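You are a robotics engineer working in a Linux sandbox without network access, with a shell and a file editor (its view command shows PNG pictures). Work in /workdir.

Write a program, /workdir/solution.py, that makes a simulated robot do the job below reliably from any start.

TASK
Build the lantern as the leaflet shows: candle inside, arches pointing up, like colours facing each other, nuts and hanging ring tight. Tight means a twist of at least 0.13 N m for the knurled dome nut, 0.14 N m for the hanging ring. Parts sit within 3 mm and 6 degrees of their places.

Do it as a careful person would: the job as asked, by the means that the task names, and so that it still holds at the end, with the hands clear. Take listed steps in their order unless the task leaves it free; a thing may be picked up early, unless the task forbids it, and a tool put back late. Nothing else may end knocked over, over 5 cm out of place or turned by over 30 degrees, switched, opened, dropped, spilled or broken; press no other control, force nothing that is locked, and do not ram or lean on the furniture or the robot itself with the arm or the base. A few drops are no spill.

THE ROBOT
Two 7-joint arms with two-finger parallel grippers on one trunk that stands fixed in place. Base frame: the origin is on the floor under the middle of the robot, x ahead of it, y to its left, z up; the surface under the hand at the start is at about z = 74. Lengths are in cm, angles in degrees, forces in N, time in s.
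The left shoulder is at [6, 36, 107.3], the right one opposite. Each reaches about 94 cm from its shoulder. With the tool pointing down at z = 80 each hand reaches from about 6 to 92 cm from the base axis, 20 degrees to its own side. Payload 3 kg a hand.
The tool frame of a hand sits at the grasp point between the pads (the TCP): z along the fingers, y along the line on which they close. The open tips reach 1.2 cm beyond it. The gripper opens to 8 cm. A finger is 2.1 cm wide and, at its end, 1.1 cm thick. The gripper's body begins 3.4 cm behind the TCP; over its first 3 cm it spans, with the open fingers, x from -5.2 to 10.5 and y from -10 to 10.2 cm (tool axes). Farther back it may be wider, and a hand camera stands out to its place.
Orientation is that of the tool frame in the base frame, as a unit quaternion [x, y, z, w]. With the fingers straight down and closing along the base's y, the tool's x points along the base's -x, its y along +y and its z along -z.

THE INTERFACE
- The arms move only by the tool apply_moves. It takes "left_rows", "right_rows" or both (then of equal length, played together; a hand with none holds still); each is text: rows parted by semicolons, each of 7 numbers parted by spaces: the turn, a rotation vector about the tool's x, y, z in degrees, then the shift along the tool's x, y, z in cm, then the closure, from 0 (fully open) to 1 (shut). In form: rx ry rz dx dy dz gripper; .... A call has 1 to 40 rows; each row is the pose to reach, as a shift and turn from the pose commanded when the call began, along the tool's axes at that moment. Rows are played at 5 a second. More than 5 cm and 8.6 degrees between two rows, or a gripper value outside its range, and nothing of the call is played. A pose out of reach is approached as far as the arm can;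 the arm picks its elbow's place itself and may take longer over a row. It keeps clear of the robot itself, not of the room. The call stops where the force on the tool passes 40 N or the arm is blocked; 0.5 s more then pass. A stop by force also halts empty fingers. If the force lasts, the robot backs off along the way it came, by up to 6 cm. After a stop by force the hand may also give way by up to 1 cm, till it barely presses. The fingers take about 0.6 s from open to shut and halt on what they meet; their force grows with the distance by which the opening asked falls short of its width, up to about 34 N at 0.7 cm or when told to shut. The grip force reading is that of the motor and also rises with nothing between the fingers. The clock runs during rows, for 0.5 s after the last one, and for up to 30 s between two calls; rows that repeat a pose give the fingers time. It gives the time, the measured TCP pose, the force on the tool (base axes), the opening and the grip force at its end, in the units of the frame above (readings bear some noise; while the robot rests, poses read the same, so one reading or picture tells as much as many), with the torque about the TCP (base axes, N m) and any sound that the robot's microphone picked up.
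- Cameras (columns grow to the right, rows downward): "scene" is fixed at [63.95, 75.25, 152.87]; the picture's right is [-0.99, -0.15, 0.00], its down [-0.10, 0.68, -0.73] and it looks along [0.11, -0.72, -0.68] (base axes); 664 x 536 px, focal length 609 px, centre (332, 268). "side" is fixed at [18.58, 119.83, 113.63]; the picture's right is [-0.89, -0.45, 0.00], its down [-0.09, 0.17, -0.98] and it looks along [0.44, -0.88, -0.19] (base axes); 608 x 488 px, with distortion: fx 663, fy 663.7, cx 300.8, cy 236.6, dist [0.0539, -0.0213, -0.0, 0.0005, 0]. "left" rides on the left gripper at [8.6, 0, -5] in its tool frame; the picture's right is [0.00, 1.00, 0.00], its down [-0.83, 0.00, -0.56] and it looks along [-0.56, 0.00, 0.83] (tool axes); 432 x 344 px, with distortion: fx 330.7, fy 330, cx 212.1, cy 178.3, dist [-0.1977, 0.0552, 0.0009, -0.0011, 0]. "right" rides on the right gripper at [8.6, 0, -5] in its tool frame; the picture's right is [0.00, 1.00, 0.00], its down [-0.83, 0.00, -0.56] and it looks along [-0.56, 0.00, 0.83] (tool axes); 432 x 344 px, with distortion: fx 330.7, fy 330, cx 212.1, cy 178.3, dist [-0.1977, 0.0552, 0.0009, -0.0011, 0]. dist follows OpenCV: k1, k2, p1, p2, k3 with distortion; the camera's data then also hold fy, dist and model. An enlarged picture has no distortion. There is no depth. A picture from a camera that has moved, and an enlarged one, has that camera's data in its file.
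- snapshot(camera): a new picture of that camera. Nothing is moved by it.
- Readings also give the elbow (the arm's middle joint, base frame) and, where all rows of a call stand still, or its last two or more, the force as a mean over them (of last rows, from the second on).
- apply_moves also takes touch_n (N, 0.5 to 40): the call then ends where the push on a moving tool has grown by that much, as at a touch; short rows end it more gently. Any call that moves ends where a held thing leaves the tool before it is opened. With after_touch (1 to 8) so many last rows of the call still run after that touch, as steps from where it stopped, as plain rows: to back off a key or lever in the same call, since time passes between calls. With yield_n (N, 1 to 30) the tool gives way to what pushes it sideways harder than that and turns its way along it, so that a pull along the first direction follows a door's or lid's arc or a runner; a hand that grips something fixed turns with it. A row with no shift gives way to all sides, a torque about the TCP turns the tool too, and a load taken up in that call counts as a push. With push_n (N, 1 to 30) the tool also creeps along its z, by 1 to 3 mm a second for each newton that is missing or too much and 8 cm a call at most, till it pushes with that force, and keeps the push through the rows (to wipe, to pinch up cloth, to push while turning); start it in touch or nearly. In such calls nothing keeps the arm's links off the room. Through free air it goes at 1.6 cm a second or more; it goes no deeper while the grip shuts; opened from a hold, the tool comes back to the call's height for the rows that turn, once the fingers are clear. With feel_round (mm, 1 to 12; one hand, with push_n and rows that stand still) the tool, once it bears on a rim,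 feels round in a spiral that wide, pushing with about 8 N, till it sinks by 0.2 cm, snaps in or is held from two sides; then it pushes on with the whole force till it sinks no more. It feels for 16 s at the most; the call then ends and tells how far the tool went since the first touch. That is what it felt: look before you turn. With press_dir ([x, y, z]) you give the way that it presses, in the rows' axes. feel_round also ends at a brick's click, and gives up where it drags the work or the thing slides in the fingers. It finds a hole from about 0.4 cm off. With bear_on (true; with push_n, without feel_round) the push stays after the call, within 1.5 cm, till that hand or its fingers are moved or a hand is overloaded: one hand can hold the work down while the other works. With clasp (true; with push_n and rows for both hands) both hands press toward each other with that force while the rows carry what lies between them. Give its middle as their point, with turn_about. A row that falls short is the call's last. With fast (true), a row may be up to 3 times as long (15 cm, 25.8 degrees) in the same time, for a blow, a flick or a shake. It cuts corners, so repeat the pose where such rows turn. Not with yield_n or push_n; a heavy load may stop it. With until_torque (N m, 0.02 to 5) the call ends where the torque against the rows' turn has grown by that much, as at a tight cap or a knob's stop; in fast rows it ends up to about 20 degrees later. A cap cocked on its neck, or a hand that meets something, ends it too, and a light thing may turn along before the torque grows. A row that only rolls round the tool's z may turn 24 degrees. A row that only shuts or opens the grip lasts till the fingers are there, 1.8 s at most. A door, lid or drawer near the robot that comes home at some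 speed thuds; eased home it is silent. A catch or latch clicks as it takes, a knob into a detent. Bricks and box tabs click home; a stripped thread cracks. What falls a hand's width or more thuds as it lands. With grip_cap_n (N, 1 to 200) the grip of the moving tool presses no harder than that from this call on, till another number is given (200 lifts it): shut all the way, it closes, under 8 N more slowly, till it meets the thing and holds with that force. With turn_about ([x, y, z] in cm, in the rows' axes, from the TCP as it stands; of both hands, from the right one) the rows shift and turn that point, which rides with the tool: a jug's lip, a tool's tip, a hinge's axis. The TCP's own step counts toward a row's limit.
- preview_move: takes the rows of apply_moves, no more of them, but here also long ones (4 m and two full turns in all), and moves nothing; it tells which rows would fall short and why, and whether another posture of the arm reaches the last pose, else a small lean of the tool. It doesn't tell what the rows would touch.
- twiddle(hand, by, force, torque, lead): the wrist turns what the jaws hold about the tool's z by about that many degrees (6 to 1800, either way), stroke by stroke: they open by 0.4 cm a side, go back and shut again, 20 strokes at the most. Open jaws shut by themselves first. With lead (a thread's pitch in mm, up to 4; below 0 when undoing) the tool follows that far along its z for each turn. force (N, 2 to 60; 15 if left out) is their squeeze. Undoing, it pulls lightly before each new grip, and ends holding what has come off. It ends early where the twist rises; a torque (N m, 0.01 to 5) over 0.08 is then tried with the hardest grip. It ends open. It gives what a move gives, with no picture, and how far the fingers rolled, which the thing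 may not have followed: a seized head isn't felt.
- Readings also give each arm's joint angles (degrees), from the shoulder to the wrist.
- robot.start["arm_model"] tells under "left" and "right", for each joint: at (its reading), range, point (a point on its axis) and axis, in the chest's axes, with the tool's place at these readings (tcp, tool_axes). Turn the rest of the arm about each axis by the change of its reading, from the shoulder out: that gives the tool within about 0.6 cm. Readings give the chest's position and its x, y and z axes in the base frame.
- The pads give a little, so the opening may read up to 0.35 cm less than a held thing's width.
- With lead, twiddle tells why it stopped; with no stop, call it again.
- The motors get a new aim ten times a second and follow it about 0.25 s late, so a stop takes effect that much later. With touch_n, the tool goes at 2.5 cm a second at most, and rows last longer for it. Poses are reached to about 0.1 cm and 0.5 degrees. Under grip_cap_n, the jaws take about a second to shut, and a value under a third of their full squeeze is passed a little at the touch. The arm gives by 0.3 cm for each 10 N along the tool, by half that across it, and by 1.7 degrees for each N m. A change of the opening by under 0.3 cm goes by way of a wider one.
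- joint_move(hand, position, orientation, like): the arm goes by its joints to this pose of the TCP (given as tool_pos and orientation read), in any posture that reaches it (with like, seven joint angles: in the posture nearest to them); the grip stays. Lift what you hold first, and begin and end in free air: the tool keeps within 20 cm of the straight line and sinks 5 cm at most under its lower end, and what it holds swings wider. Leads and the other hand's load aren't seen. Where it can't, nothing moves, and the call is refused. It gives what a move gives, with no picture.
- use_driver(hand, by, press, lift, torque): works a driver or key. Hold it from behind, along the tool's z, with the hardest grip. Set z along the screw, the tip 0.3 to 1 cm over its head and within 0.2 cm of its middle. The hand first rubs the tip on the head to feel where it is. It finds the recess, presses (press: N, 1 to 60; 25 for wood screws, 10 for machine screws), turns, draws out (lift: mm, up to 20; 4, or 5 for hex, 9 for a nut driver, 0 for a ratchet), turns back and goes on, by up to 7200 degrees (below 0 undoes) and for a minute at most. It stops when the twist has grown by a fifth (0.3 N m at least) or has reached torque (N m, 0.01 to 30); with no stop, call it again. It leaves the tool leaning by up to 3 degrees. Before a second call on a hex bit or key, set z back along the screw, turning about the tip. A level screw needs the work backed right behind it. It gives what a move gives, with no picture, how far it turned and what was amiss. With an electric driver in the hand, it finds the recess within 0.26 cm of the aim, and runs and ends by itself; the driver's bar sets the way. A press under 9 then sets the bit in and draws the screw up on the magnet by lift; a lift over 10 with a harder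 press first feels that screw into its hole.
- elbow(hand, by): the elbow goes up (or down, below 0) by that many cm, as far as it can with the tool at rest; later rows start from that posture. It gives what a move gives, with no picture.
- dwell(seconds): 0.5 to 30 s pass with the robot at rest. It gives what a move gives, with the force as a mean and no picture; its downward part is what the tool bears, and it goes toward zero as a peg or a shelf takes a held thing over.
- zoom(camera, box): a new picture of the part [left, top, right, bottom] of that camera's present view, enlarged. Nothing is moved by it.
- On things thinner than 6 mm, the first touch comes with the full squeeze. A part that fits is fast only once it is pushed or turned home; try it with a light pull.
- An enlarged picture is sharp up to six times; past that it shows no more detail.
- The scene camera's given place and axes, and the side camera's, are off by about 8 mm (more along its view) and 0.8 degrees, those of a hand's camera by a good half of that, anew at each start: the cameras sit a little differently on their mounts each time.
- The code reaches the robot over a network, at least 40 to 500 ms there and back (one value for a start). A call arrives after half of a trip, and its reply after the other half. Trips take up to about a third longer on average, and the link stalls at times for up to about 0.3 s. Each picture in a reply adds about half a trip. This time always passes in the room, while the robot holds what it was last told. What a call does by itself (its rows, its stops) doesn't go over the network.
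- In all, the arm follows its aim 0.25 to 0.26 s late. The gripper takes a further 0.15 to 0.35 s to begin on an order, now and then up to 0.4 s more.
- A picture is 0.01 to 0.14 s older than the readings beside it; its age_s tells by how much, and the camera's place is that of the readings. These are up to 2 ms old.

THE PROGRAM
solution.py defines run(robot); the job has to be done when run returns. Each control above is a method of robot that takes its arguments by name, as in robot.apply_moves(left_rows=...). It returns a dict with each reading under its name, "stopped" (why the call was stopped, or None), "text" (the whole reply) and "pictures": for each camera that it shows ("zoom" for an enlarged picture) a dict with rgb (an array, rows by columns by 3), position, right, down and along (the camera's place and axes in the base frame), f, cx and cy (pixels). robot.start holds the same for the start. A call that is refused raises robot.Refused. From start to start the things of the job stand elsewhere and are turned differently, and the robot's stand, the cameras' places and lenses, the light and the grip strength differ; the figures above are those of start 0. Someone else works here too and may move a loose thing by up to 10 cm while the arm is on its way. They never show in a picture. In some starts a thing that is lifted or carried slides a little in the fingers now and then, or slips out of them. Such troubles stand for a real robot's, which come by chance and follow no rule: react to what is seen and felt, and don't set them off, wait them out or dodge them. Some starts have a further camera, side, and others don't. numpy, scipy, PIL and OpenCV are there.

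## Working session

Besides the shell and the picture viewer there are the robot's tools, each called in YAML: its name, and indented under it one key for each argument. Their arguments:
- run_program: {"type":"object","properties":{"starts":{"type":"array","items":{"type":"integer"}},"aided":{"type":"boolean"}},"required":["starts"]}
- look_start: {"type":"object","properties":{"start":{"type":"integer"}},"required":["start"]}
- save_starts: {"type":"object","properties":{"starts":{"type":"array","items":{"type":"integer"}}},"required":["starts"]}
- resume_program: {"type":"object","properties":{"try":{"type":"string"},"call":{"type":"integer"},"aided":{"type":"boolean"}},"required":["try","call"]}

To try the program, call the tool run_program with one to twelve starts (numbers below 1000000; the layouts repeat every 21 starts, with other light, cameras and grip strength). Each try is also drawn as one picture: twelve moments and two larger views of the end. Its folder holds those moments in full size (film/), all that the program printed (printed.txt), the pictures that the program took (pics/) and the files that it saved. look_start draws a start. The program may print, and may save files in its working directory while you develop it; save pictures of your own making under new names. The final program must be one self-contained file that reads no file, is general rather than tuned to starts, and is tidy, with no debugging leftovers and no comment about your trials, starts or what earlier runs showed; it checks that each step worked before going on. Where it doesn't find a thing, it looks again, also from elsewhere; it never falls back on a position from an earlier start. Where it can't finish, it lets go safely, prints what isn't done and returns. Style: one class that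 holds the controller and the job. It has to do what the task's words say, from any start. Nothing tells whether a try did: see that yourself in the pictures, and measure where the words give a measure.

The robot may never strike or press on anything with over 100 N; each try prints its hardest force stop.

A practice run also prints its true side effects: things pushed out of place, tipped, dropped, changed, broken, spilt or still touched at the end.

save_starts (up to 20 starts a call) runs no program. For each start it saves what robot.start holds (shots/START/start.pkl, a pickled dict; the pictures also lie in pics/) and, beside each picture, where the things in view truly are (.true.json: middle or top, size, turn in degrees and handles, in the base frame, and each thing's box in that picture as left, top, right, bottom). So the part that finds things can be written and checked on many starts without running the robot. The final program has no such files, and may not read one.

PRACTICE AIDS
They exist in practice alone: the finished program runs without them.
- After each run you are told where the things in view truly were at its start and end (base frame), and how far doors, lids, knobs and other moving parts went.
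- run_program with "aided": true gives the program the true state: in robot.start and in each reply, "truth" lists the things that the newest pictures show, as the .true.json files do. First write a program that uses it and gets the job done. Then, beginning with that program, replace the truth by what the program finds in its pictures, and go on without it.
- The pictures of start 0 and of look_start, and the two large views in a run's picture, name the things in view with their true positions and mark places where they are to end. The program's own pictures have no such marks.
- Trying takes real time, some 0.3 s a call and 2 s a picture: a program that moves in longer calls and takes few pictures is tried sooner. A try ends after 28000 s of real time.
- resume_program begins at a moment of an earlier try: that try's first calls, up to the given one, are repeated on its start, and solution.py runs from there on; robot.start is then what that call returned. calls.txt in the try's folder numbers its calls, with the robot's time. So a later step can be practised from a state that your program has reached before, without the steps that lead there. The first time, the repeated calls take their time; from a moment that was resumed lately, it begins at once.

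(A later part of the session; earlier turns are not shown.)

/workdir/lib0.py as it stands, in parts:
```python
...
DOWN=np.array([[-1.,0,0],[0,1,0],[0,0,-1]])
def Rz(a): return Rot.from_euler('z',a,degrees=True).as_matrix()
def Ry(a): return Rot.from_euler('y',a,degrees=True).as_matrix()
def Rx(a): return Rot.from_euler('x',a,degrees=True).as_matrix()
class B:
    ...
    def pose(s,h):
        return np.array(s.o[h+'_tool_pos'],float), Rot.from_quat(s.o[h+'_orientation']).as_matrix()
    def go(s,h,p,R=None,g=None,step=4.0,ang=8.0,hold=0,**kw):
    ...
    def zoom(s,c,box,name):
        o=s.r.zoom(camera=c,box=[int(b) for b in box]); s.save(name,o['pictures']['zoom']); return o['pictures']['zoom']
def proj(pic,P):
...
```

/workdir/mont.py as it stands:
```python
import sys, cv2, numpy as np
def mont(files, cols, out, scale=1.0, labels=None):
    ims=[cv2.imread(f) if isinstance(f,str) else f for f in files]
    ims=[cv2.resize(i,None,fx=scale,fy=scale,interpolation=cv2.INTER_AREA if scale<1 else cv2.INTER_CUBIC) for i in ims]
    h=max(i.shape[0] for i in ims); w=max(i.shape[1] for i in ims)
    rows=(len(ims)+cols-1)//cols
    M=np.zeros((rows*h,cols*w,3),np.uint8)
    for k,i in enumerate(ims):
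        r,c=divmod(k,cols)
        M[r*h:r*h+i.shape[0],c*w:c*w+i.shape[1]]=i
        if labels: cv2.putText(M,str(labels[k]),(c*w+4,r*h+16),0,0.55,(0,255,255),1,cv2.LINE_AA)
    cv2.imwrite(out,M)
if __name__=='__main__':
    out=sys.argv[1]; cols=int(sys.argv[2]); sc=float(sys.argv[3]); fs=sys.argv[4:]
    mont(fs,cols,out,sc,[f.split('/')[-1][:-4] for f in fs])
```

View /workdir/v/a.png

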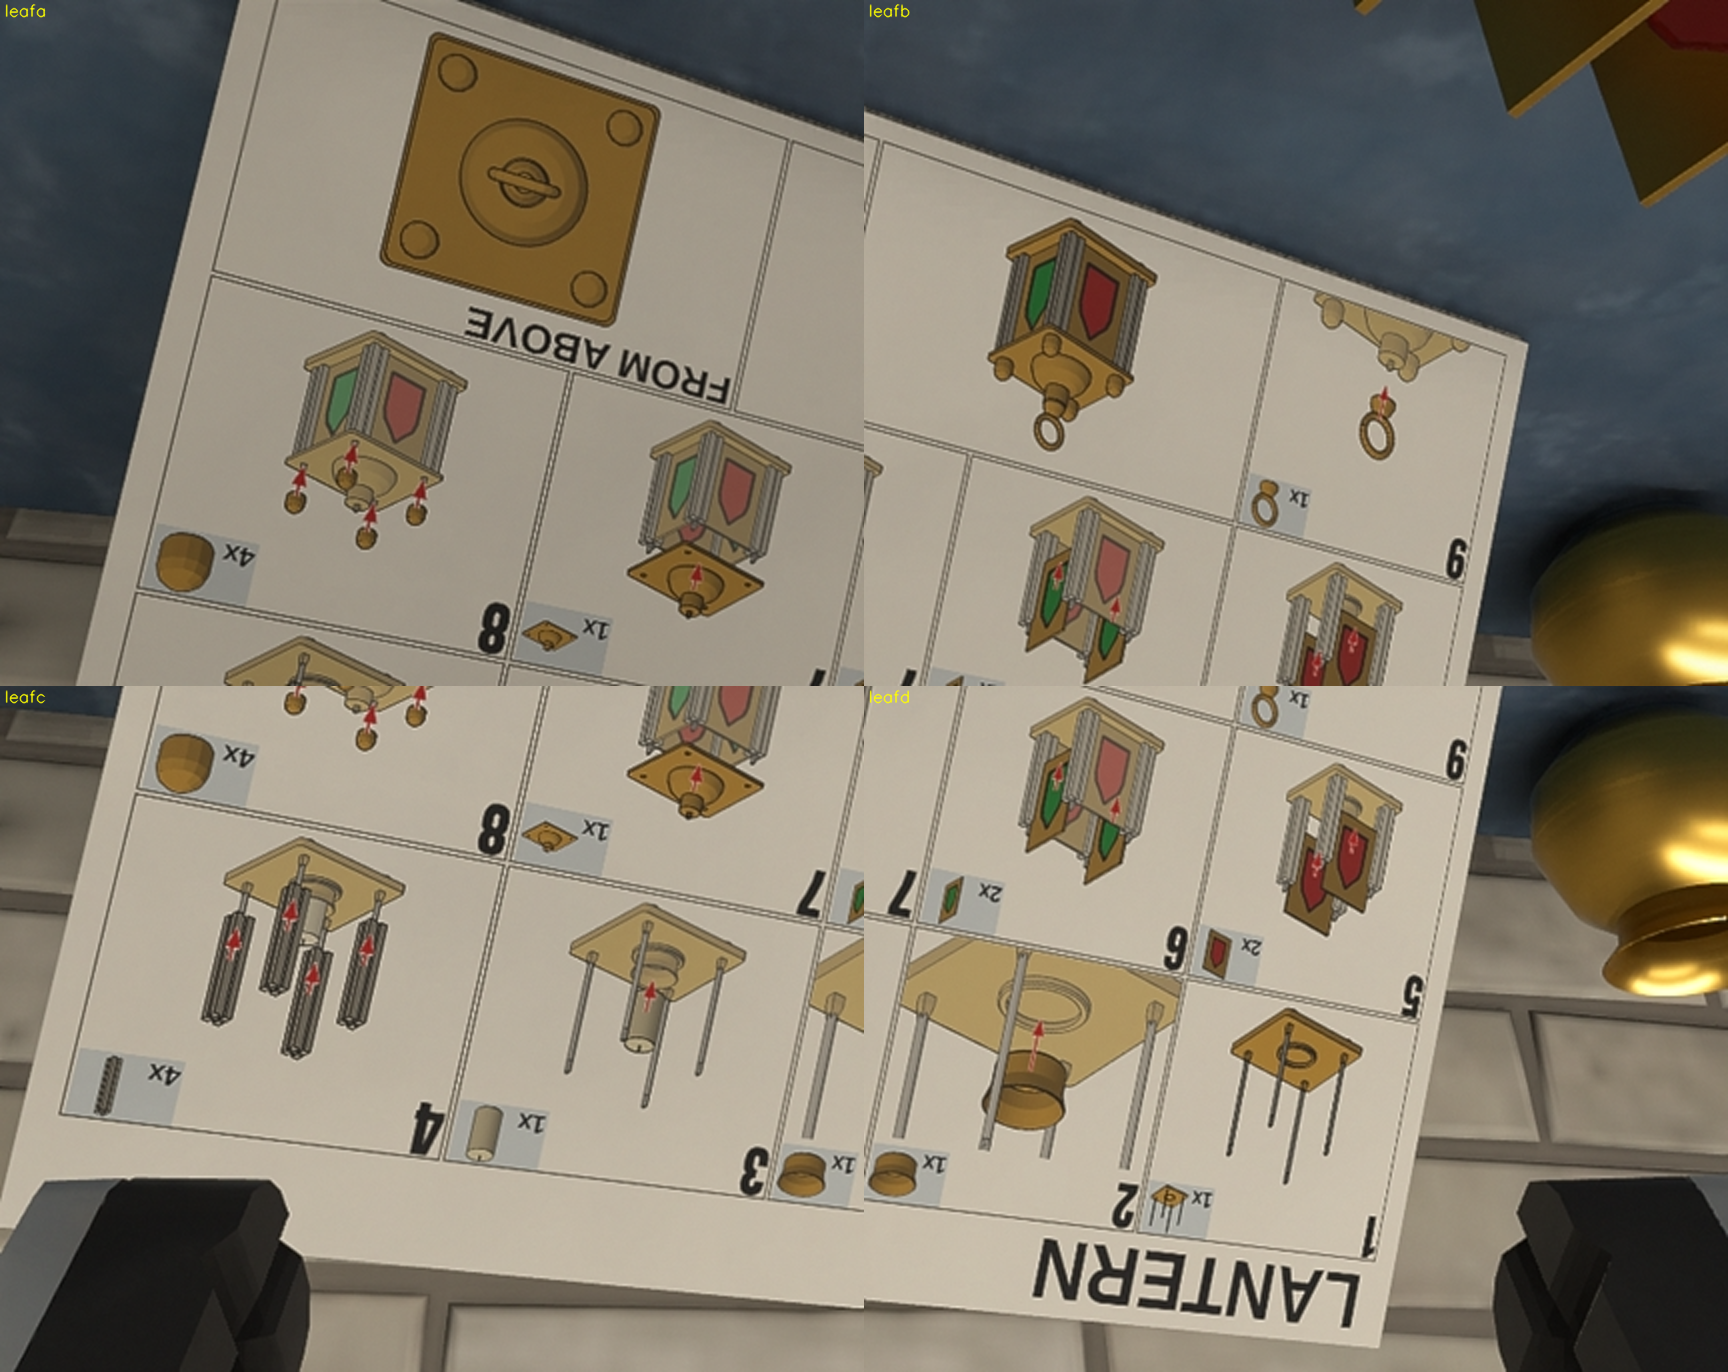

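View /workdir/v/b.png

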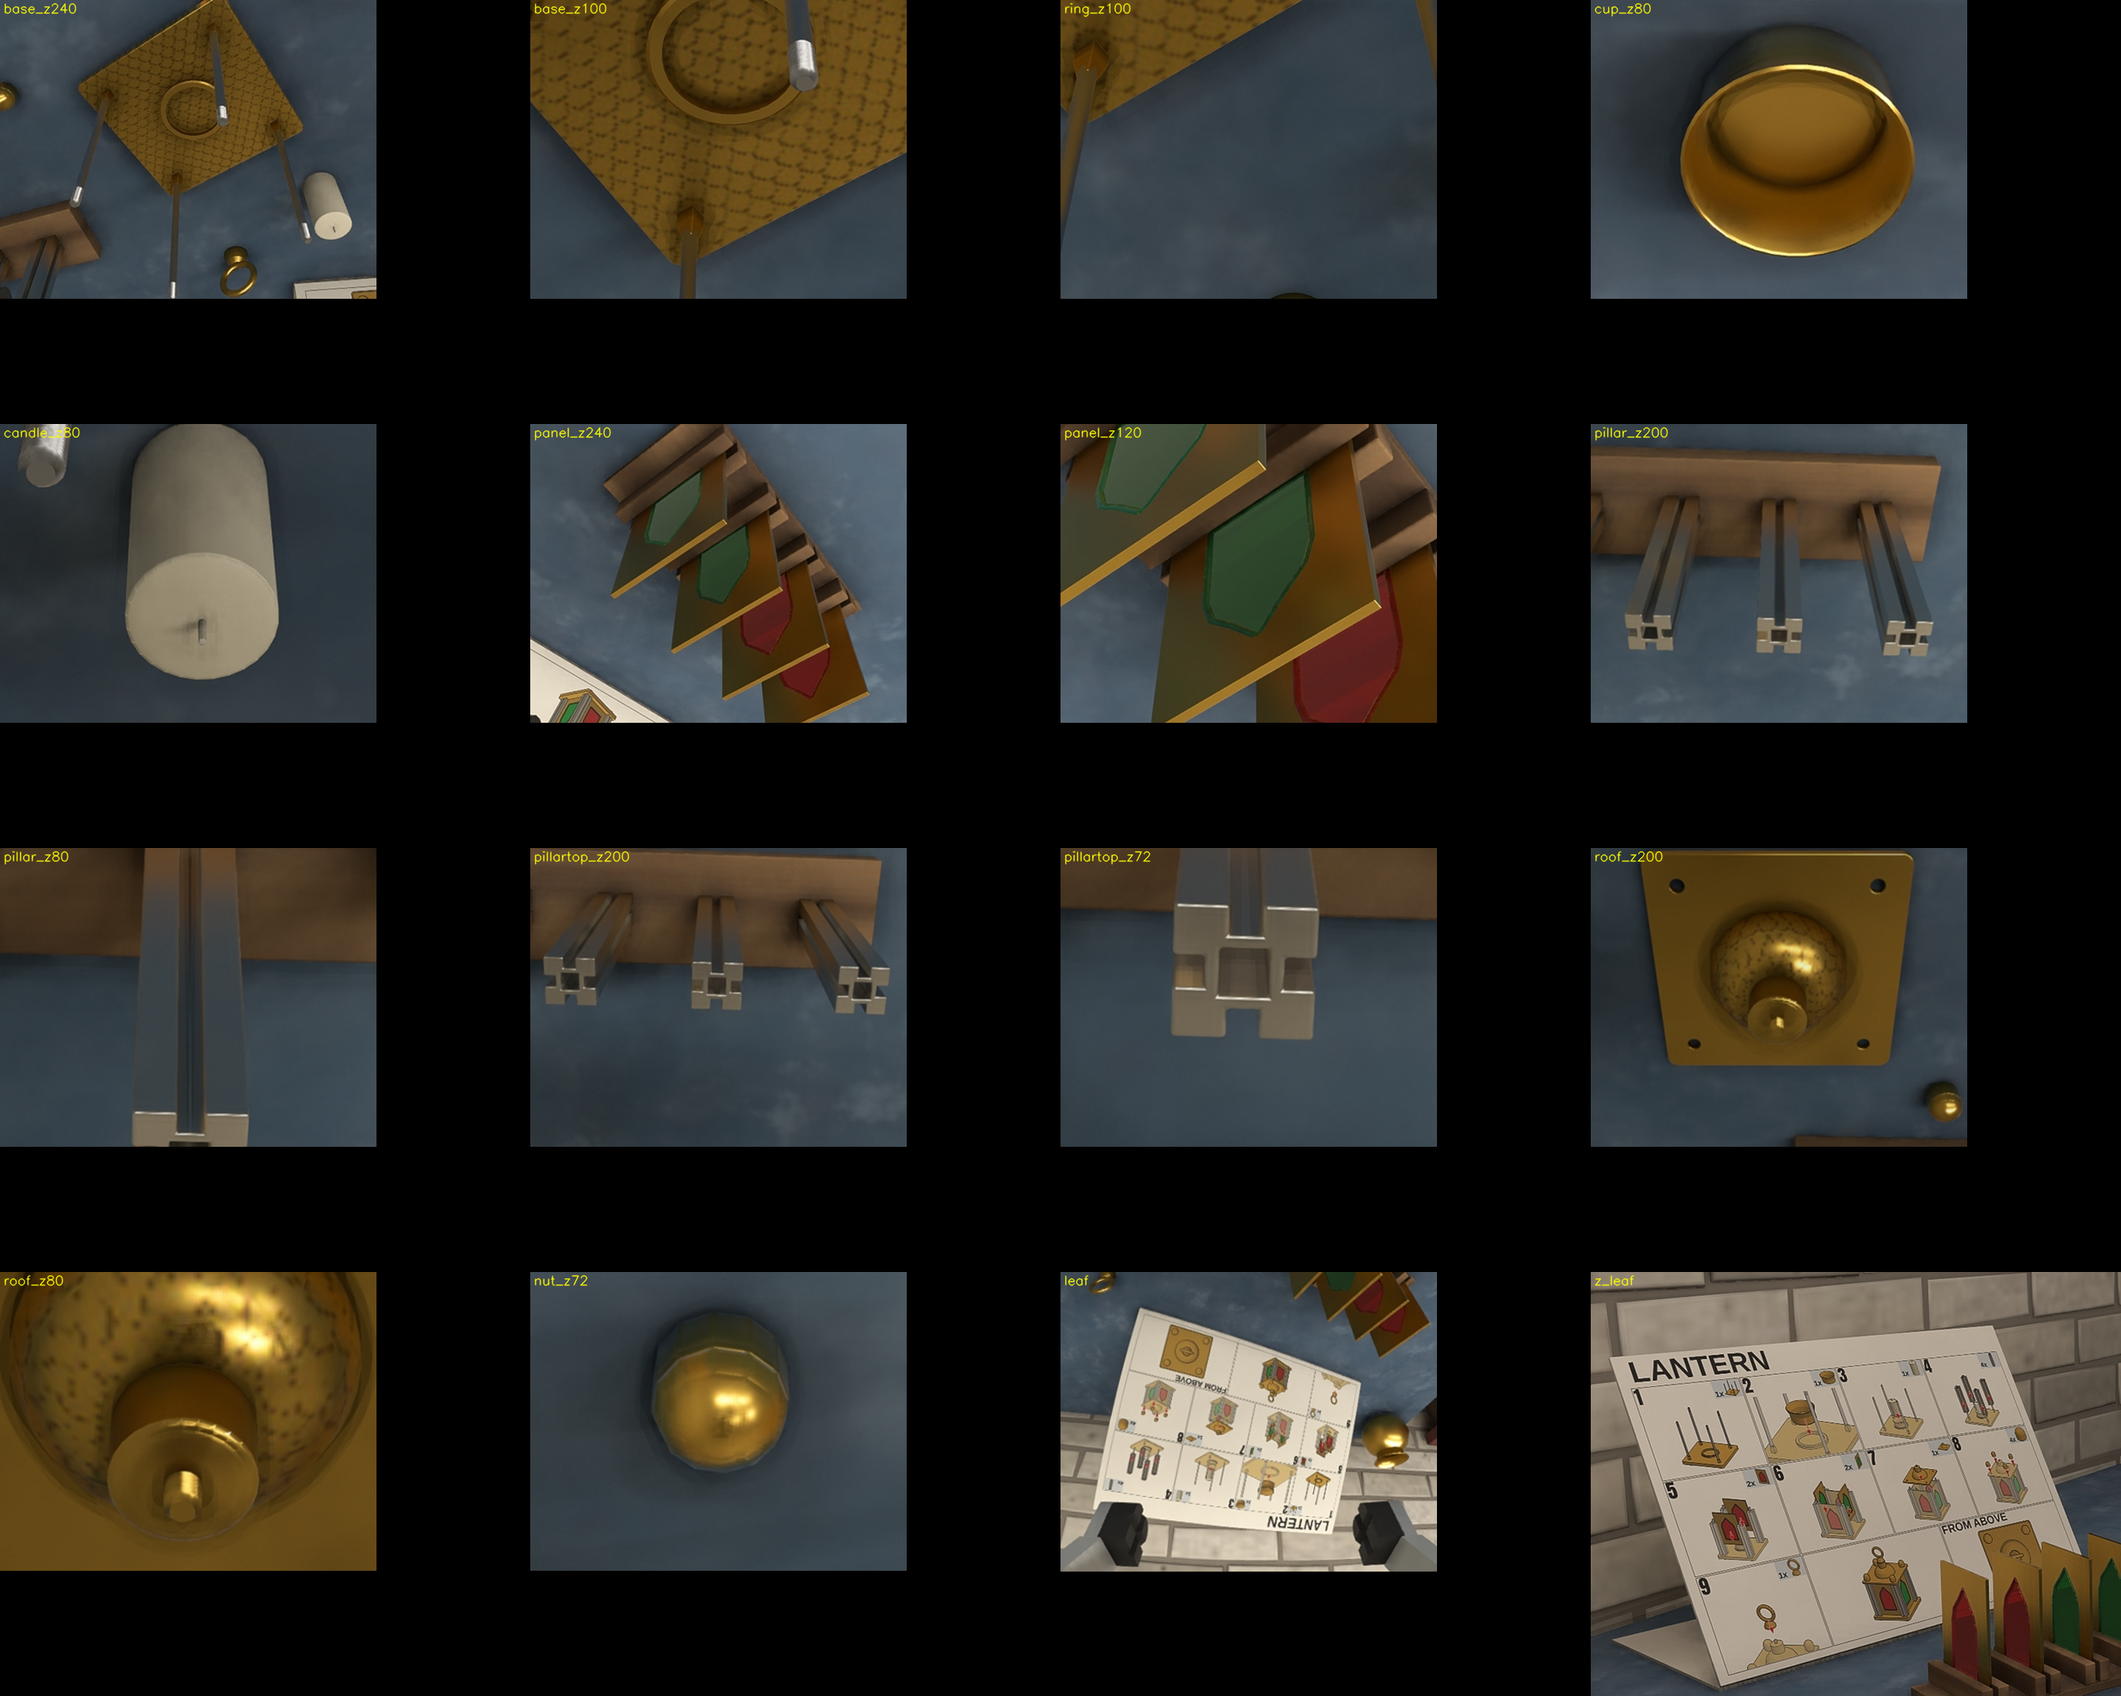

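```bash
cd /workdir; cat lib0.py > solution.py; cat >> solution.py <<'EOF'
def run(robot):
    b=B(robot); log=[]
    def look(h,target,dist,yaw,pitch,name,shots,roll=0):
        R=Rz(yaw)@Ry(-pitch)@Rx(roll)@DOWN
        cam=R@np.array([8.6,0,-5]); al=R@np.array([-0.56,0,0.83])
        p=np.array(target)-al*dist-cam
        for i in range(3):
            o=b.go(h,p,R,hold=1)
            q,Q=b.pose(h)
            print(name,i,np.round(q-p,2),np.round(Rot.from_matrix(Q@R.T).as_rotvec(degrees=True),2),o['stopped'])
        q,Q=b.pose(h)
        pic=dict(position=q+Q@[8.6,0,-5],right=Q@[0,1,0],down=Q@[-0.8275,0,-0.5615],along=Q@[-0.5615,0,0.8275],f=330.7,cx=212.1,cy=178.3,dist=[-0.1977,0.0552,0.0009,-0.0011,0])
        for k,(t,w) in enumerate(shots):
            u,v=proj(pic,t)[0]
            try: z=b.zoom(h,[u-w/2,v-w*0.4,u+w/2,v+w*0.4],name+'_%d'%k)
            except Exception as e: print('ERR',e)
    base=[70.5,2.1,80]
    b.go('right',[50,-45,105],DOWN)
    for i,(yaw,pitch) in enumerate([(-13,0),(-60,0),(-100,0),(-150,-10),(30,0),(70,-10),(-13,-25)]):
        b.go('left',[62,5,104],Rz(yaw)@DOWN)
        look('left',base,30,yaw,pitch,'L%d'%i,[(base,240),([70.5,2.1,75],180)])
    b.go('left',[55,5,104],DOWN)
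    ring=[84,2,76]
    look('left',[70.5,2.1,78],34,-5,38,'S0',[([70.5,2.1,81],200),([66,0,75.5],90),([66,5,87],90),([63.9,14.1,75],72),([81.4,9,76.5],72),(ring,72)])
    b.go('left',[55,5,104],DOWN)
    look('left',ring,24,-80,0,'S1',[(ring,130)])
    b.go('left',[55,35,104],DOWN)
    b.go('right',[50,-30,104],DOWN)
    look('right',[64.1,-33.3,76],28,0,40,'S2',[([64.1,-33.3,76],170),([64.1,-33.3,78],72),([64.2,-21.6,75],72),([78.3,-24.1,76],72)])
    b.go('right',[50,-30,104],DOWN)
    for i,(yaw,pitch) in enumerate([(0,-30),(80,0),(-70,0)]):
        look('right',[64.1,-33.3,76],24,yaw,pitch,'R%d'%i,[([64.1,-33.3,76],230)])
    b.go('right',[60,-20,104],DOWN)
    for tgt in ([78,0,88],[81,0,88],[84,0,88],[86,-30,88],[90,-34,86]):
        q,Q=b.pose('right'); d=Q.T@(np.array(tgt)-q)
        print(tgt,robot.preview_move(right_rows='0 0 0 %.2f %.2f %.2f 0'%tuple(d))['text'][:600])
EOF
```

```text
(no output)
```

run_program:
  starts: [0]
  aided: true

```text
start 0: the program ran to its end; ended at 93 s after 86 calls; force stops 0; side effects: none; picture: runs/004_start0/film.png
truly, at the start (base frame, cm): lantern base middle [70.5, 2.1, 80.6], turned -77.0 degrees; grooved pillar middle [78.7, -13.7, 80.6], turned -92.0 degrees; grooved pillar middle [78.5, -18.9, 80.6], turned -92.0 degrees; grooved pillar middle [78.3, -24.1, 80.6], turned -92.0 degrees; grooved pillar middle [78.2, -29.3, 80.6], turned -92.0 degrees; red glazed panel middle [82.4, 37.8, 80.0], turned -24.0 degrees; green glazed panel middle [78.6, 29.0, 80.0], turned -24.0 degrees; red glazed panel middle [80.5, 33.4, 80.0], turned -24.0 degrees; green glazed panel middle [76.7, 24.6, 80.0], turned -24.0 degrees; candle cup middle [63.9, 14.1, 75.0], turned -67.0 degrees; candle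 middle [81.4, 9.0, 76.5], turned -107.0 degrees; lantern roof middle [64.1, -33.3, 76.5], turned -90.0 degrees; knurled dome nut middle [61.0, -12.8, 75.0], turned -84.0 degrees; knurled dome nut middle [71.8, -24.6, 75.0], turned -87.0 degrees; knurled dome nut middle [65.4, -10.2, 75.0], turned -55.0 degrees; knurled dome nut middle [64.2, -21.6, 75.0], turned -118.0 degrees
truly, at the end (base frame, cm): lantern base middle [70.5, 2.1, 80.6], turned -77.0 degrees; grooved pillar middle [78.7, -13.7, 80.6], turned -92.0 degrees; grooved pillar middle [78.5, -18.9, 80.6], turned -92.0 degrees; grooved pillar middle [78.3, -24.1, 80.6], turned -92.0 degrees; grooved pillar middle [78.2, -29.3, 80.6], turned -92.0 degrees; red glazed panel middle [82.4, 37.8, 80.0], turned -24.0 degrees; green glazed panel middle [78.6, 29.0, 80.0], turned -24.0 degrees; red glazed panel middle [80.5, 33.4, 80.0], turned -24.0 degrees; green glazed panel middle [76.7, 24.6, 80.0], turned -24.0 degrees; candle cup middle [63.9, 14.1, 75.0], turned -67.0 degrees; candle middle [81.4, 9.0, 76.5], turned -107.0 degrees; lantern roof middle [64.1, -33.3, 76.5], turned -90.0 degrees; knurled dome nut middle [61.0, -12.8, 75.0], turned -84.0 degrees; knurled dome nut middle [71.8, -24.6, 75.0], turned -87.0 degrees; knurled dome nut middle [65.4, -10.2, 75.0], turned -55.0 degrees; knurled dome nut middle [64.2, -21.6, 75.0], turned -118.0 degrees
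.85 56.88] None
L4 1 [2.51 6.8  3.13] [-4.18 -2.85 56.88] None
L4 2 [2.51 6.8  3.13] [-4.18 -2.85 56.88] None
ERR -37 is not a number from 0 to 344
ERR -23 is not a number from 0 to 344
L5 0 [-2.98  6.92  1.89] [ 6.41 -5.93 17.36] None
L5 1 [-2.98  6.93  1.92] [ 6.41 -5.93 17.36] None
L5 2 [-2.99  6.93  1.92] [ 6.41 -5.93 17.36] None
ERR -33 is not a number from 0 to 344
ERR -19 is not a number from 0 to 344
L6 0 [-5.51  2.81  1.44] [ 11.35 -23.48  99.5 ] None
L6 1 [-5.51  2.81  1.44] [ 11.35 -23.48  99.5 ] None
L6 2 [-5.51  2.81  1.44] [ 11.35 -23.48  99.5 ] None
ERR -33 is not a number from 0 to 344
ERR -19 is not a number from 0 to 344
S0 0 [17.88  0.63 13.07] [-33.1   30.71  86.24] None
S0 1 [17.88  0.63 13.07] [-33.1   30.71  86.24] None
S0 2 [17.88  0.63 13.07] [-33.1   30.71  86.24] None
ERR -14 is not a number from 0 to 344
ERR -6 is not a number from 0 to 344
S1 0 [-17.22  -2.08  12.02] [ -6.85   3.34 166.84] None
S1 1 [-17.22  -2.08  12.02] [ -6.85   3.34 166.84] None
S1 2 [-17.22  -2.07  12.02] [ -6.85   3.34 166.84] None
ERR -6 is not a number from 0 to 432
S2 0 [-0.06  0.12 -0.13] [ 0.32 -0.13  0.12] None
S2 1 [-0.04  0.07 -0.04] [-0.19 -0.13  0.18] None
S2 2 [ 0.03  0.01 -0.01] [ 0.04  0.27 -0.11] None
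R0 0 [ 0.03  0.02 -0.19] [ 0.39 -0.09  0.13] None
R0 1 [-0.03  0.04 -0.  ] [-0.22 -0.2   0.06] None
R0 2 [ 0.    0.06 -0.03] [-0.23  0.27 -0.41] None
R1 0 [ 0.01 -0.04  0.11] [ 0.31 -0.19  0.34] None
R1 1 [ 0.01  0.06 -0.03] [-0.26 -0.22 -0.14] None
R1 2 [ 0.04 -0.05 -0.04] [ 0.12  0.4  -0.14] None
R2 0 [-0.04 -0.04  0.03] [ 0.03 -0.16 -0.05] None
R2 1 [-0.04  0.05  0.01] [-0.06  0.32  0.11] None
R2 2 [0.06 0.   0.04] [ 0.12 -0.23  0.11] None
[78, 0, 88] right hand would fall short: row 1 (row 1: the arm would meet the other arm; short by 19.1 cm and 0.0 degrees; no clear posture reaches the last pose from here)
[81, 0, 88] right hand would fall short: row 1 (row 1: the arm would meet the other arm; short by 20.2 cm and 0.0 degrees; no clear posture reaches the last pose from here)
[84, 0, 88] right hand would fall short: row 1 (row 1: the arm would meet the other arm; short by 21.8 cm and 0.0 degrees; no clear posture reaches the last pose from here)
[86, -30, 88] every row is in reach
[90, -34, 86] right hand would fall short: row 1 (row 1: joint 1 at its end (1 is at the shoulder); short by 4.2 cm and 0.0 degrees; no clear posture reaches the last pose from here; it does with the tool turned by [0.0, -30.0, 0.0] degrees about the base axes)
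```

```bash
cd /workdir; ls runs
```

```text
003_start0
004_start0
```

```bash
cd /workdir; R=runs/004_start0; head -20 $R/printed.txt; python3 mont.py v/a.png 4 0.95 $R/S2_0.png $R/S2_1.png $R/S2_2.png $R/S2_3.png $R/R0_0.png $R/R1_0.png $R/R2_0.png $R/L0_0.png $R/L1_0.png $R/L2_0.png $R/L3_0.png $R/L2_1.png
```

```text
L0 0 [-0.11  0.05  0.02] [ 0.3  -0.38  0.14] None
L0 1 [ 0.02 -0.06  0.01] [-0.34  0.04  0.14] None
L0 2 [-0.    0.04  0.01] [ 0.24  0.09 -0.44] None
L1 0 [ 0.03 -0.13 -0.12] [0.23 0.4  0.1 ] None
L1 1 [ 0.01 -0.01  0.02] [ 0.24 -0.27  0.1 ] None
L1 2 [-0.02 -0.02  0.03] [-0.26  0.02 -0.26] None
L2 0 [ 0.13  0.16 -0.17] [-0.07  0.09  0.18] None
L2 1 [-0.06  0.01  0.07] [ 0.32 -0.03 -0.14] None
L2 2 [-0.04 -0.1   0.1 ] [-0.25 -0.06 -0.14] None
L3 0 [-0.07  0.   -0.08] [-0.21  0.08  0.01] None
L3 1 [ 0.09 -0.08  0.02] [-0.21  0.08  0.01] None
L3 2 [0.1  0.12 0.02] [ 0.35  0.23 -0.05] None
L4 0 [2.51 6.8  3.14] [-4.18 -2.85 56.88] None
L4 1 [2.51 6.8  3.13] [-4.18 -2.85 56.88] None
L4 2 [2.51 6.8  3.13] [-4.18 -2.85 56.88] None
ERR -37 is not a number from 0 to 344
ERR -23 is not a number from 0 to 344
L5 0 [-2.98  6.92  1.89] [ 6.41 -5.93 17.36] None
L5 1 [-2.98  6.93  1.92] [ 6.41 -5.93 17.36] None
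L5 2 [-2.99  6.93  1.92] [ 6.41 -5.93 17.36] None
```

View /workdir/v/a.png

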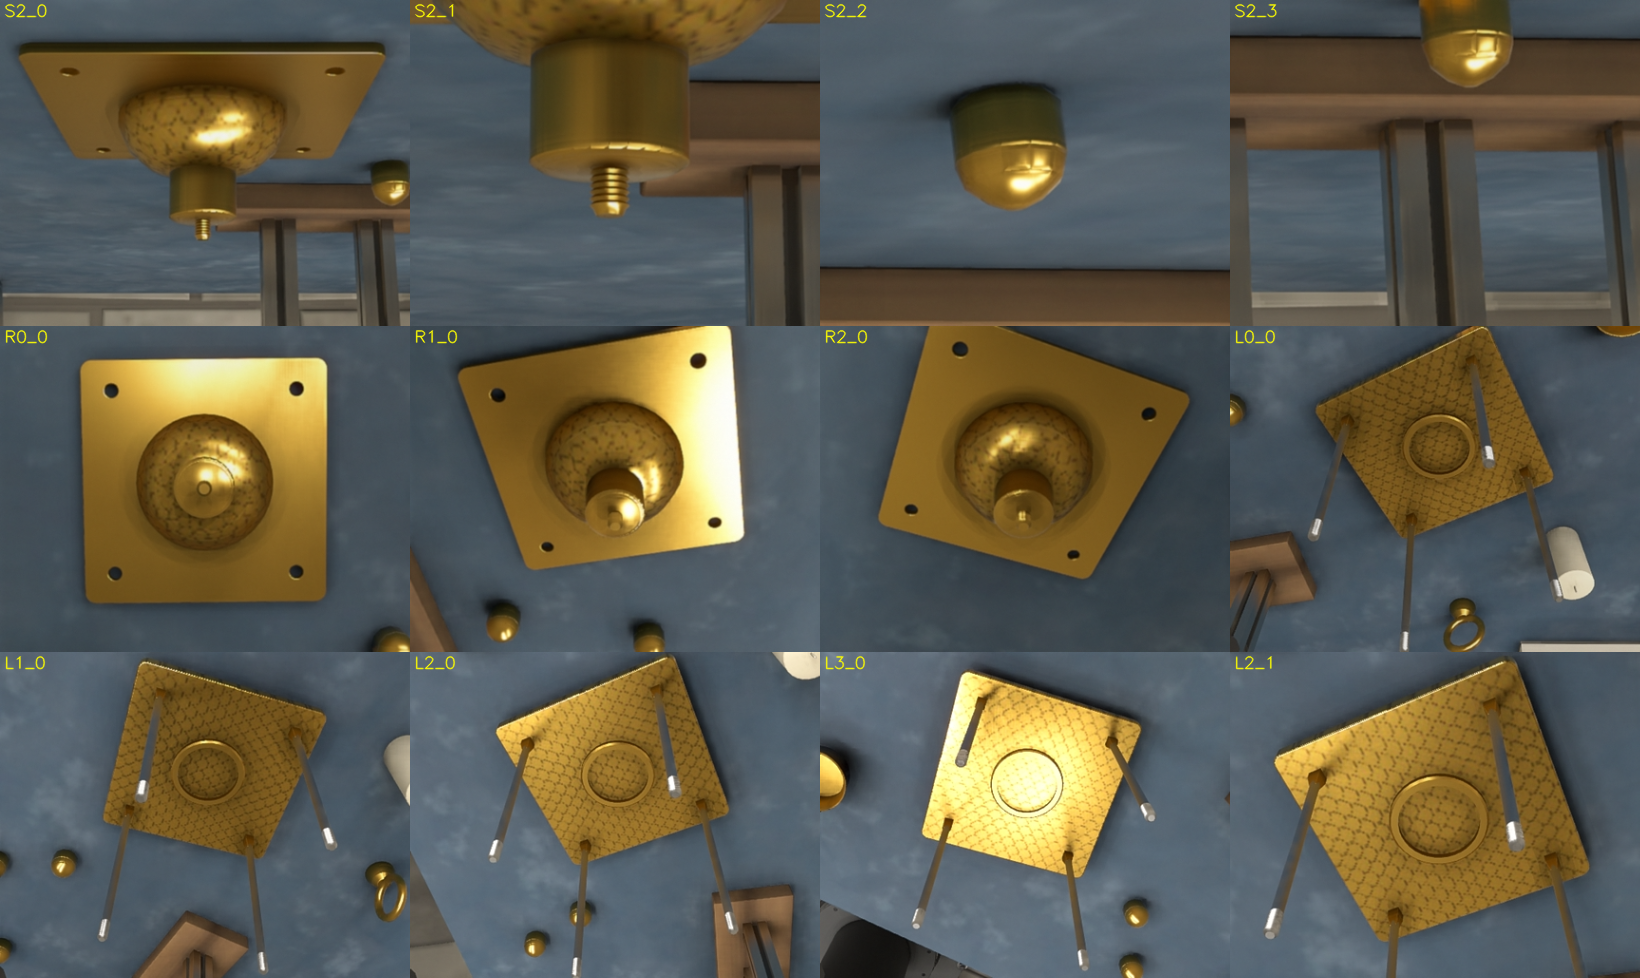

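View /workdir/runs/004_start0/film.png

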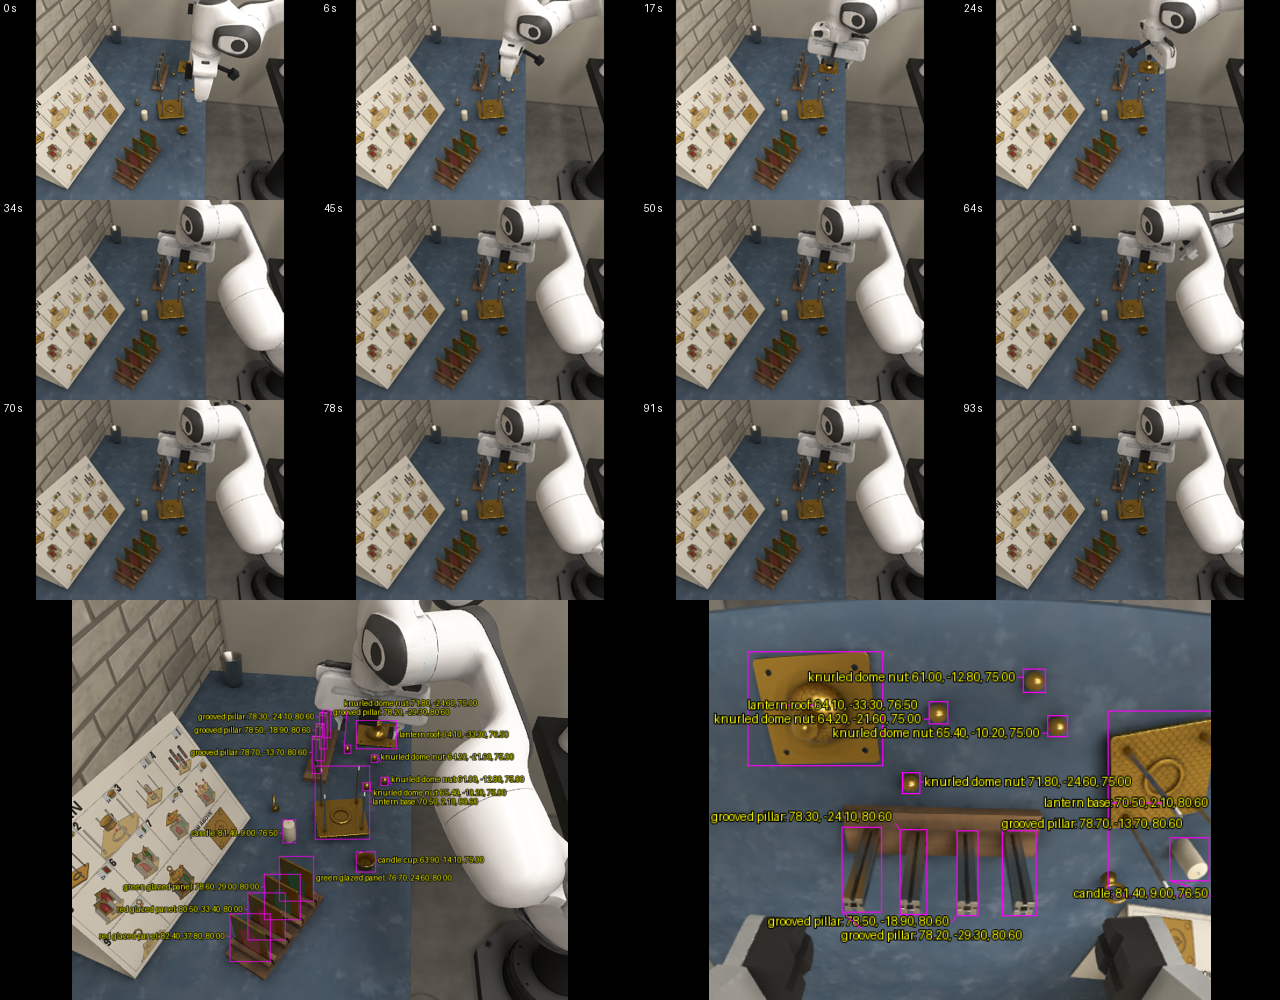

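```bash
cd /workdir; cat > geo.py <<'EOF'
import numpy as np, cv2, json
from scipy.spatial.transform import Rotation as Rot
from scipy.optimize import least_squares
from scipy.ndimage import map_coordinates, gaussian_filter1d
class V:
    def __init__(s,name,hand=None):
        j=json.load(open(name+'.json')); s.name=name
        s.img=cv2.imread(name+'.png')[:,:,::-1].astype(np.float32)
        s.c=np.array(j['position']); M=np.array([j['right'],j['down'],j['along']]).T
        s.R=Rot.from_matrix(M).as_matrix(); s.f=j['f']; s.cx=j['cx']; s.cy=j['cy']; s.hand=hand
    def cam(s,he):
        return s.c+s.R@he[:3], s.R@Rot.from_rotvec(he[3:6],degrees=True).as_matrix()
    def proj(s,P,he=np.zeros(6)):
        c,R=s.cam(he); X=(np.atleast_2d(P)-c)@R
        return X[:,:2]/X[:,2:]*s.f+[s.cx,s.cy]
def seg(a,b,n):
    a=np.array(a,float);b=np.array(b,float); t=((np.arange(n)+.5)/n)[:,None]
    return a+(b-a)*t, np.tile((b-a)/np.linalg.norm(b-a),(n,1))
def circ(c,r,n,a0=0,a1=360):
    t=np.radians(a0+(a1-a0)*(np.arange(n)+.5)/n)
    return np.array(c)+r*np.stack([np.cos(t),np.sin(t),0*t],1), np.stack([-np.sin(t),np.cos(t),0*t],1)
def sil(cxy,r,z0,z1,eye,n):
    d=np.array(eye[:2])-cxy; L=np.linalg.norm(d); a=np.arctan2(d[1],d[0]); b=np.arccos(min(r/L,1))
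    return [seg([*(cxy+r*np.array([np.cos(a+s*b),np.sin(a+s*b)])),z0],[*(cxy+r*np.array([np.cos(a+s*b),np.sin(a+s*b)])),z1],n) for s in (1,-1)]
def cat(L): return np.concatenate([l[0] for l in L]),np.concatenate([l[1] for l in L])
def search(img,uv,t,L):
    n=np.stack([-t[:,1],t[:,0]],1); s=np.arange(-L-2,L+2.01,0.5)
    prof=0
    for k in (-2,-1,0,1,2):
        p=uv[:,None]+s[None,:,None]*n[:,None]+k*t[:,None]
        prof=prof+cv2.remap(img,p[...,0].astype(np.float32),p[...,1].astype(np.float32),cv2.INTER_LINEAR,borderMode=cv2.BORDER_REPLICATE)/5
    g=np.linalg.norm(gaussian_filter1d(prof,1.4,axis=1,order=1),axis=2)*2
    w=g*np.exp(-0.5*(s/L)**2); w[:,:4]=0; w[:,-4:]=0
    pk=(g>=np.roll(g,1,1))&(g>=np.roll(g,-1,1)); w=w*pk
    i=np.clip(w.argmax(1),1,len(s)-2); r=np.arange(len(i))
    a,b,c=g[r,i-1],g[r,i],g[r,i+1]; d=s[i]+0.5*0.5*(a-c)/np.minimum(a-2*b+c,-1e-6)
    H,W=img.shape[:2]
    ok=(w.max(1)>2.5)&(uv[:,0]>3)&(uv[:,1]>3)&(uv[:,0]<W-4)&(uv[:,1]<H-4)
    return uv+d[:,None]*n,n,ok
def fit(views,model,x0,free,Ls=(14,10,6,4,3,2,2),prior=None):
    """model(x,eye)->P,T in world; x dict; hand-eye keys h0..h5"""
    x=dict(x0)
    he=lambda x,v: np.array([x.get((v.hand or '')+'h%d'%i,0) for i in range(6)])
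    for L in Ls:
        M=[]
        for v in views:
            eye=v.cam(he(x,v))[0]; P,T=model(x,eye,v); uv=v.proj(P,he(x,v)); t=v.proj(P+0.01*T,he(x,v))-uv; t/=np.linalg.norm(t,axis=1)[:,None]
            M.append((eye,)+search(v.img,uv,t,L))
        def res(a):
            y=dict(x); y.update(zip(free,a)); o=[]
            for v,(eye,q,n,ok) in zip(views,M):
                P,T=model(y,eye,v); o.append(((v.proj(P,he(y,v))-q)*n).sum(1)[ok])
            for k,(m,sg) in (prior or {}).items(): o.append([(y[k]-m)/sg])
            return np.concatenate(o)
        r=least_squares(res,[x[k] for k in free],loss='cauchy',f_scale=max(L/6,0.35))
        x.update(zip(free,r.x))
    e=r.fun; J=r.jac; sd=np.sqrt(np.diag(np.linalg.pinv(J.T@J)))*np.median(abs(e))*1.5
    print('median px',np.median(abs(e)).round(3),'inl',(abs(e)<1).mean().round(2),len(e)); print({k:'%.3f+-%.3f'%(x[k],s_) for k,s_ in zip(free,sd)})
    return x
def draw(views,model,x,sc=1.5):
    out=[]
    for v in views:
        he=np.array([x.get((v.hand or '')+'h%d'%i,0) for i in range(6)])
        P,T=model(x,v.cam(he)[0],v); uv=v.proj(P,he)
        im=cv2.resize(v.img[:,:,::-1].astype(np.uint8),None,fx=sc,fy=sc,interpolation=cv2.INTER_CUBIC)
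        for p in (uv+.5)*sc-.5:
            if abs(p).max()<1e4: cv2.circle(im,(int(round(p[0])),int(round(p[1]))),1,(255,0,255),-1)
        out.append(im)
    return out
def Rz(a): return Rot.from_euler('z',a,degrees=True).as_matrix()
def place(f):
    def g(x,eye,v):
        R=Rz(x['yaw']); o=np.array([x['x'],x['y'],x['z']])
        P,T=cat(f(x,R.T@(eye-o)))
        return P@R.T+o,T@R.T
    return g
EOF
cat > m1.py <<'EOF'
from geo import *; from mont import mont
D='runs/004_start0/'
@place
def roof(x,eye):
    L=[];h=x['h'];t=x['t']
    for k in range(4):
        R=Rz(90*k); P,T=seg([h,-4.8,t],[h,4.8,t],30); L.append((P@R.T,T@R.T))
        L.append(circ(R@[x['a'],x['a'],t],x['rh'],10))
    L.append(circ([0,0,x['kz']],x['kr'],30))
    L+=sil(np.zeros(2),x['kr'],x['kz']-1.0,x['kz']-.1,eye,6) if np.hypot(*eye[:2])>6 else []
    return L
vs=[V(D+n) for n in ['R0_0','R1_0','R2_0','S2_0','S2_1']]
x=dict(x=64.1,y=-33.3,z=74,yaw=0,h=5.6,t=0.4,a=4.2,rh=0.33,kz=4.2,kr=1.15,**{'h%d'%i:0 for i in range(6)})
pr={'h%d'%i:(0,1) for i in range(6)}
x=fit(vs,roof,x,['x','y','yaw','t']+['h%d'%i for i in range(6)],prior=pr)
x=fit(vs,roof,x,['x','y','yaw','t','h','a','rh','kz','kr']+['h%d'%i for i in range(6)],Ls=(8,5,3,2,2),prior=pr)
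o=draw(vs,roof,x,1)
@place
def base(x,eye):
    L=[];h=x['h'];t=x['t']
    for k in range(4):
        R=Rz(90*k); P,T=seg([h,-4.8,t],[h,4.8,t],30); L.append((P@R.T,T@R.T))
        c=(R@[x['a'],x['a'],0])[:2]
        L+=sil(c,x['rr'],3,x['top']-.2,eye,20)
        d=np.degrees(np.arctan2(*(c-eye[:2])[::-1]))
        L.append(circ([*c,x['top']],x['rr']*.9,5,d-50,d+50))
    return L
vs=[V(D+'L%d_%d'%(i,k)) for i in range(4) for k in (0,1)]
x=dict(x=70.5,y=2.1,z=74,yaw=-77,h=5.8,t=1.0,a=4.2,rr=0.25,top=13.3,**{'h%d'%i:0 for i in range(6)})
x=fit(vs,base,x,['x','y','yaw','t']+['h%d'%i for i in range(6)],prior=pr)
x=fit(vs,base,x,['x','y','yaw','t','h','a','rr','top']+['h%d'%i for i in range(6)],Ls=(8,5,3,2,2),prior=pr)
o+=draw(vs[::2],base,x,1)
mont(o,3,'v/a.png')
EOF
python3 m1.py
```

```text
median px 0.253 inl 0.88 790
{'x': '64.045+-0.002', 'y': '-33.302+-0.002', 'yaw': '0.622+-0.064', 't': '0.207+-0.004', 'h0': '-0.091+-0.025', 'h1': '0.256+-0.010', 'h2': '-0.035+-0.005', 'h3': '0.163+-0.021', 'h4': '0.437+-0.056', 'h5': '-0.410+-0.052'}
median px 0.18 inl 0.93 836
{'x': '64.046+-0.001', 'y': '-33.302+-0.001', 'yaw': '0.274+-0.030', 't': '0.227+-0.004', 'h': '5.511+-0.013', 'a': '4.138+-0.010', 'rh': '0.299+-0.002', 'kz': '4.060+-0.006', 'kr': '1.172+-0.003', 'h0': '0.020+-0.011', 'h1': '0.252+-0.007', 'h2': '0.361+-0.056', 'h3': '0.176+-0.015', 'h4': '0.168+-0.025', 'h5': '-0.108+-0.022'}
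median px 0.411 inl 0.84 2190
{'x': '70.463+-0.003', 'y': '2.159+-0.003', 'yaw': '-77.016+-0.287', 't': '1.559+-0.019', 'h0': '-0.226+-0.081', 'h1': '0.574+-0.024', 'h2': '-0.611+-0.011', 'h3': '0.405+-0.052', 'h4': '0.067+-0.156', 'h5': '0.107+-0.242'}
median px 0.177 inl 0.93 2205
{'x': '70.467+-0.001', 'y': '2.152+-0.001', 'yaw': '-76.788+-0.101', 't': '1.701+-0.044', 'h': '5.624+-0.034', 'a': '4.089+-0.025', 'rr': '0.214+-0.001', 'top': '13.059+-0.031', 'h0': '-0.277+-0.028', 'h1': '0.451+-0.015', 'h2': '0.333+-0.167', 'h3': '0.229+-0.019', 'h4': '0.194+-0.055', 'h5': '-0.111+-0.086'}
```

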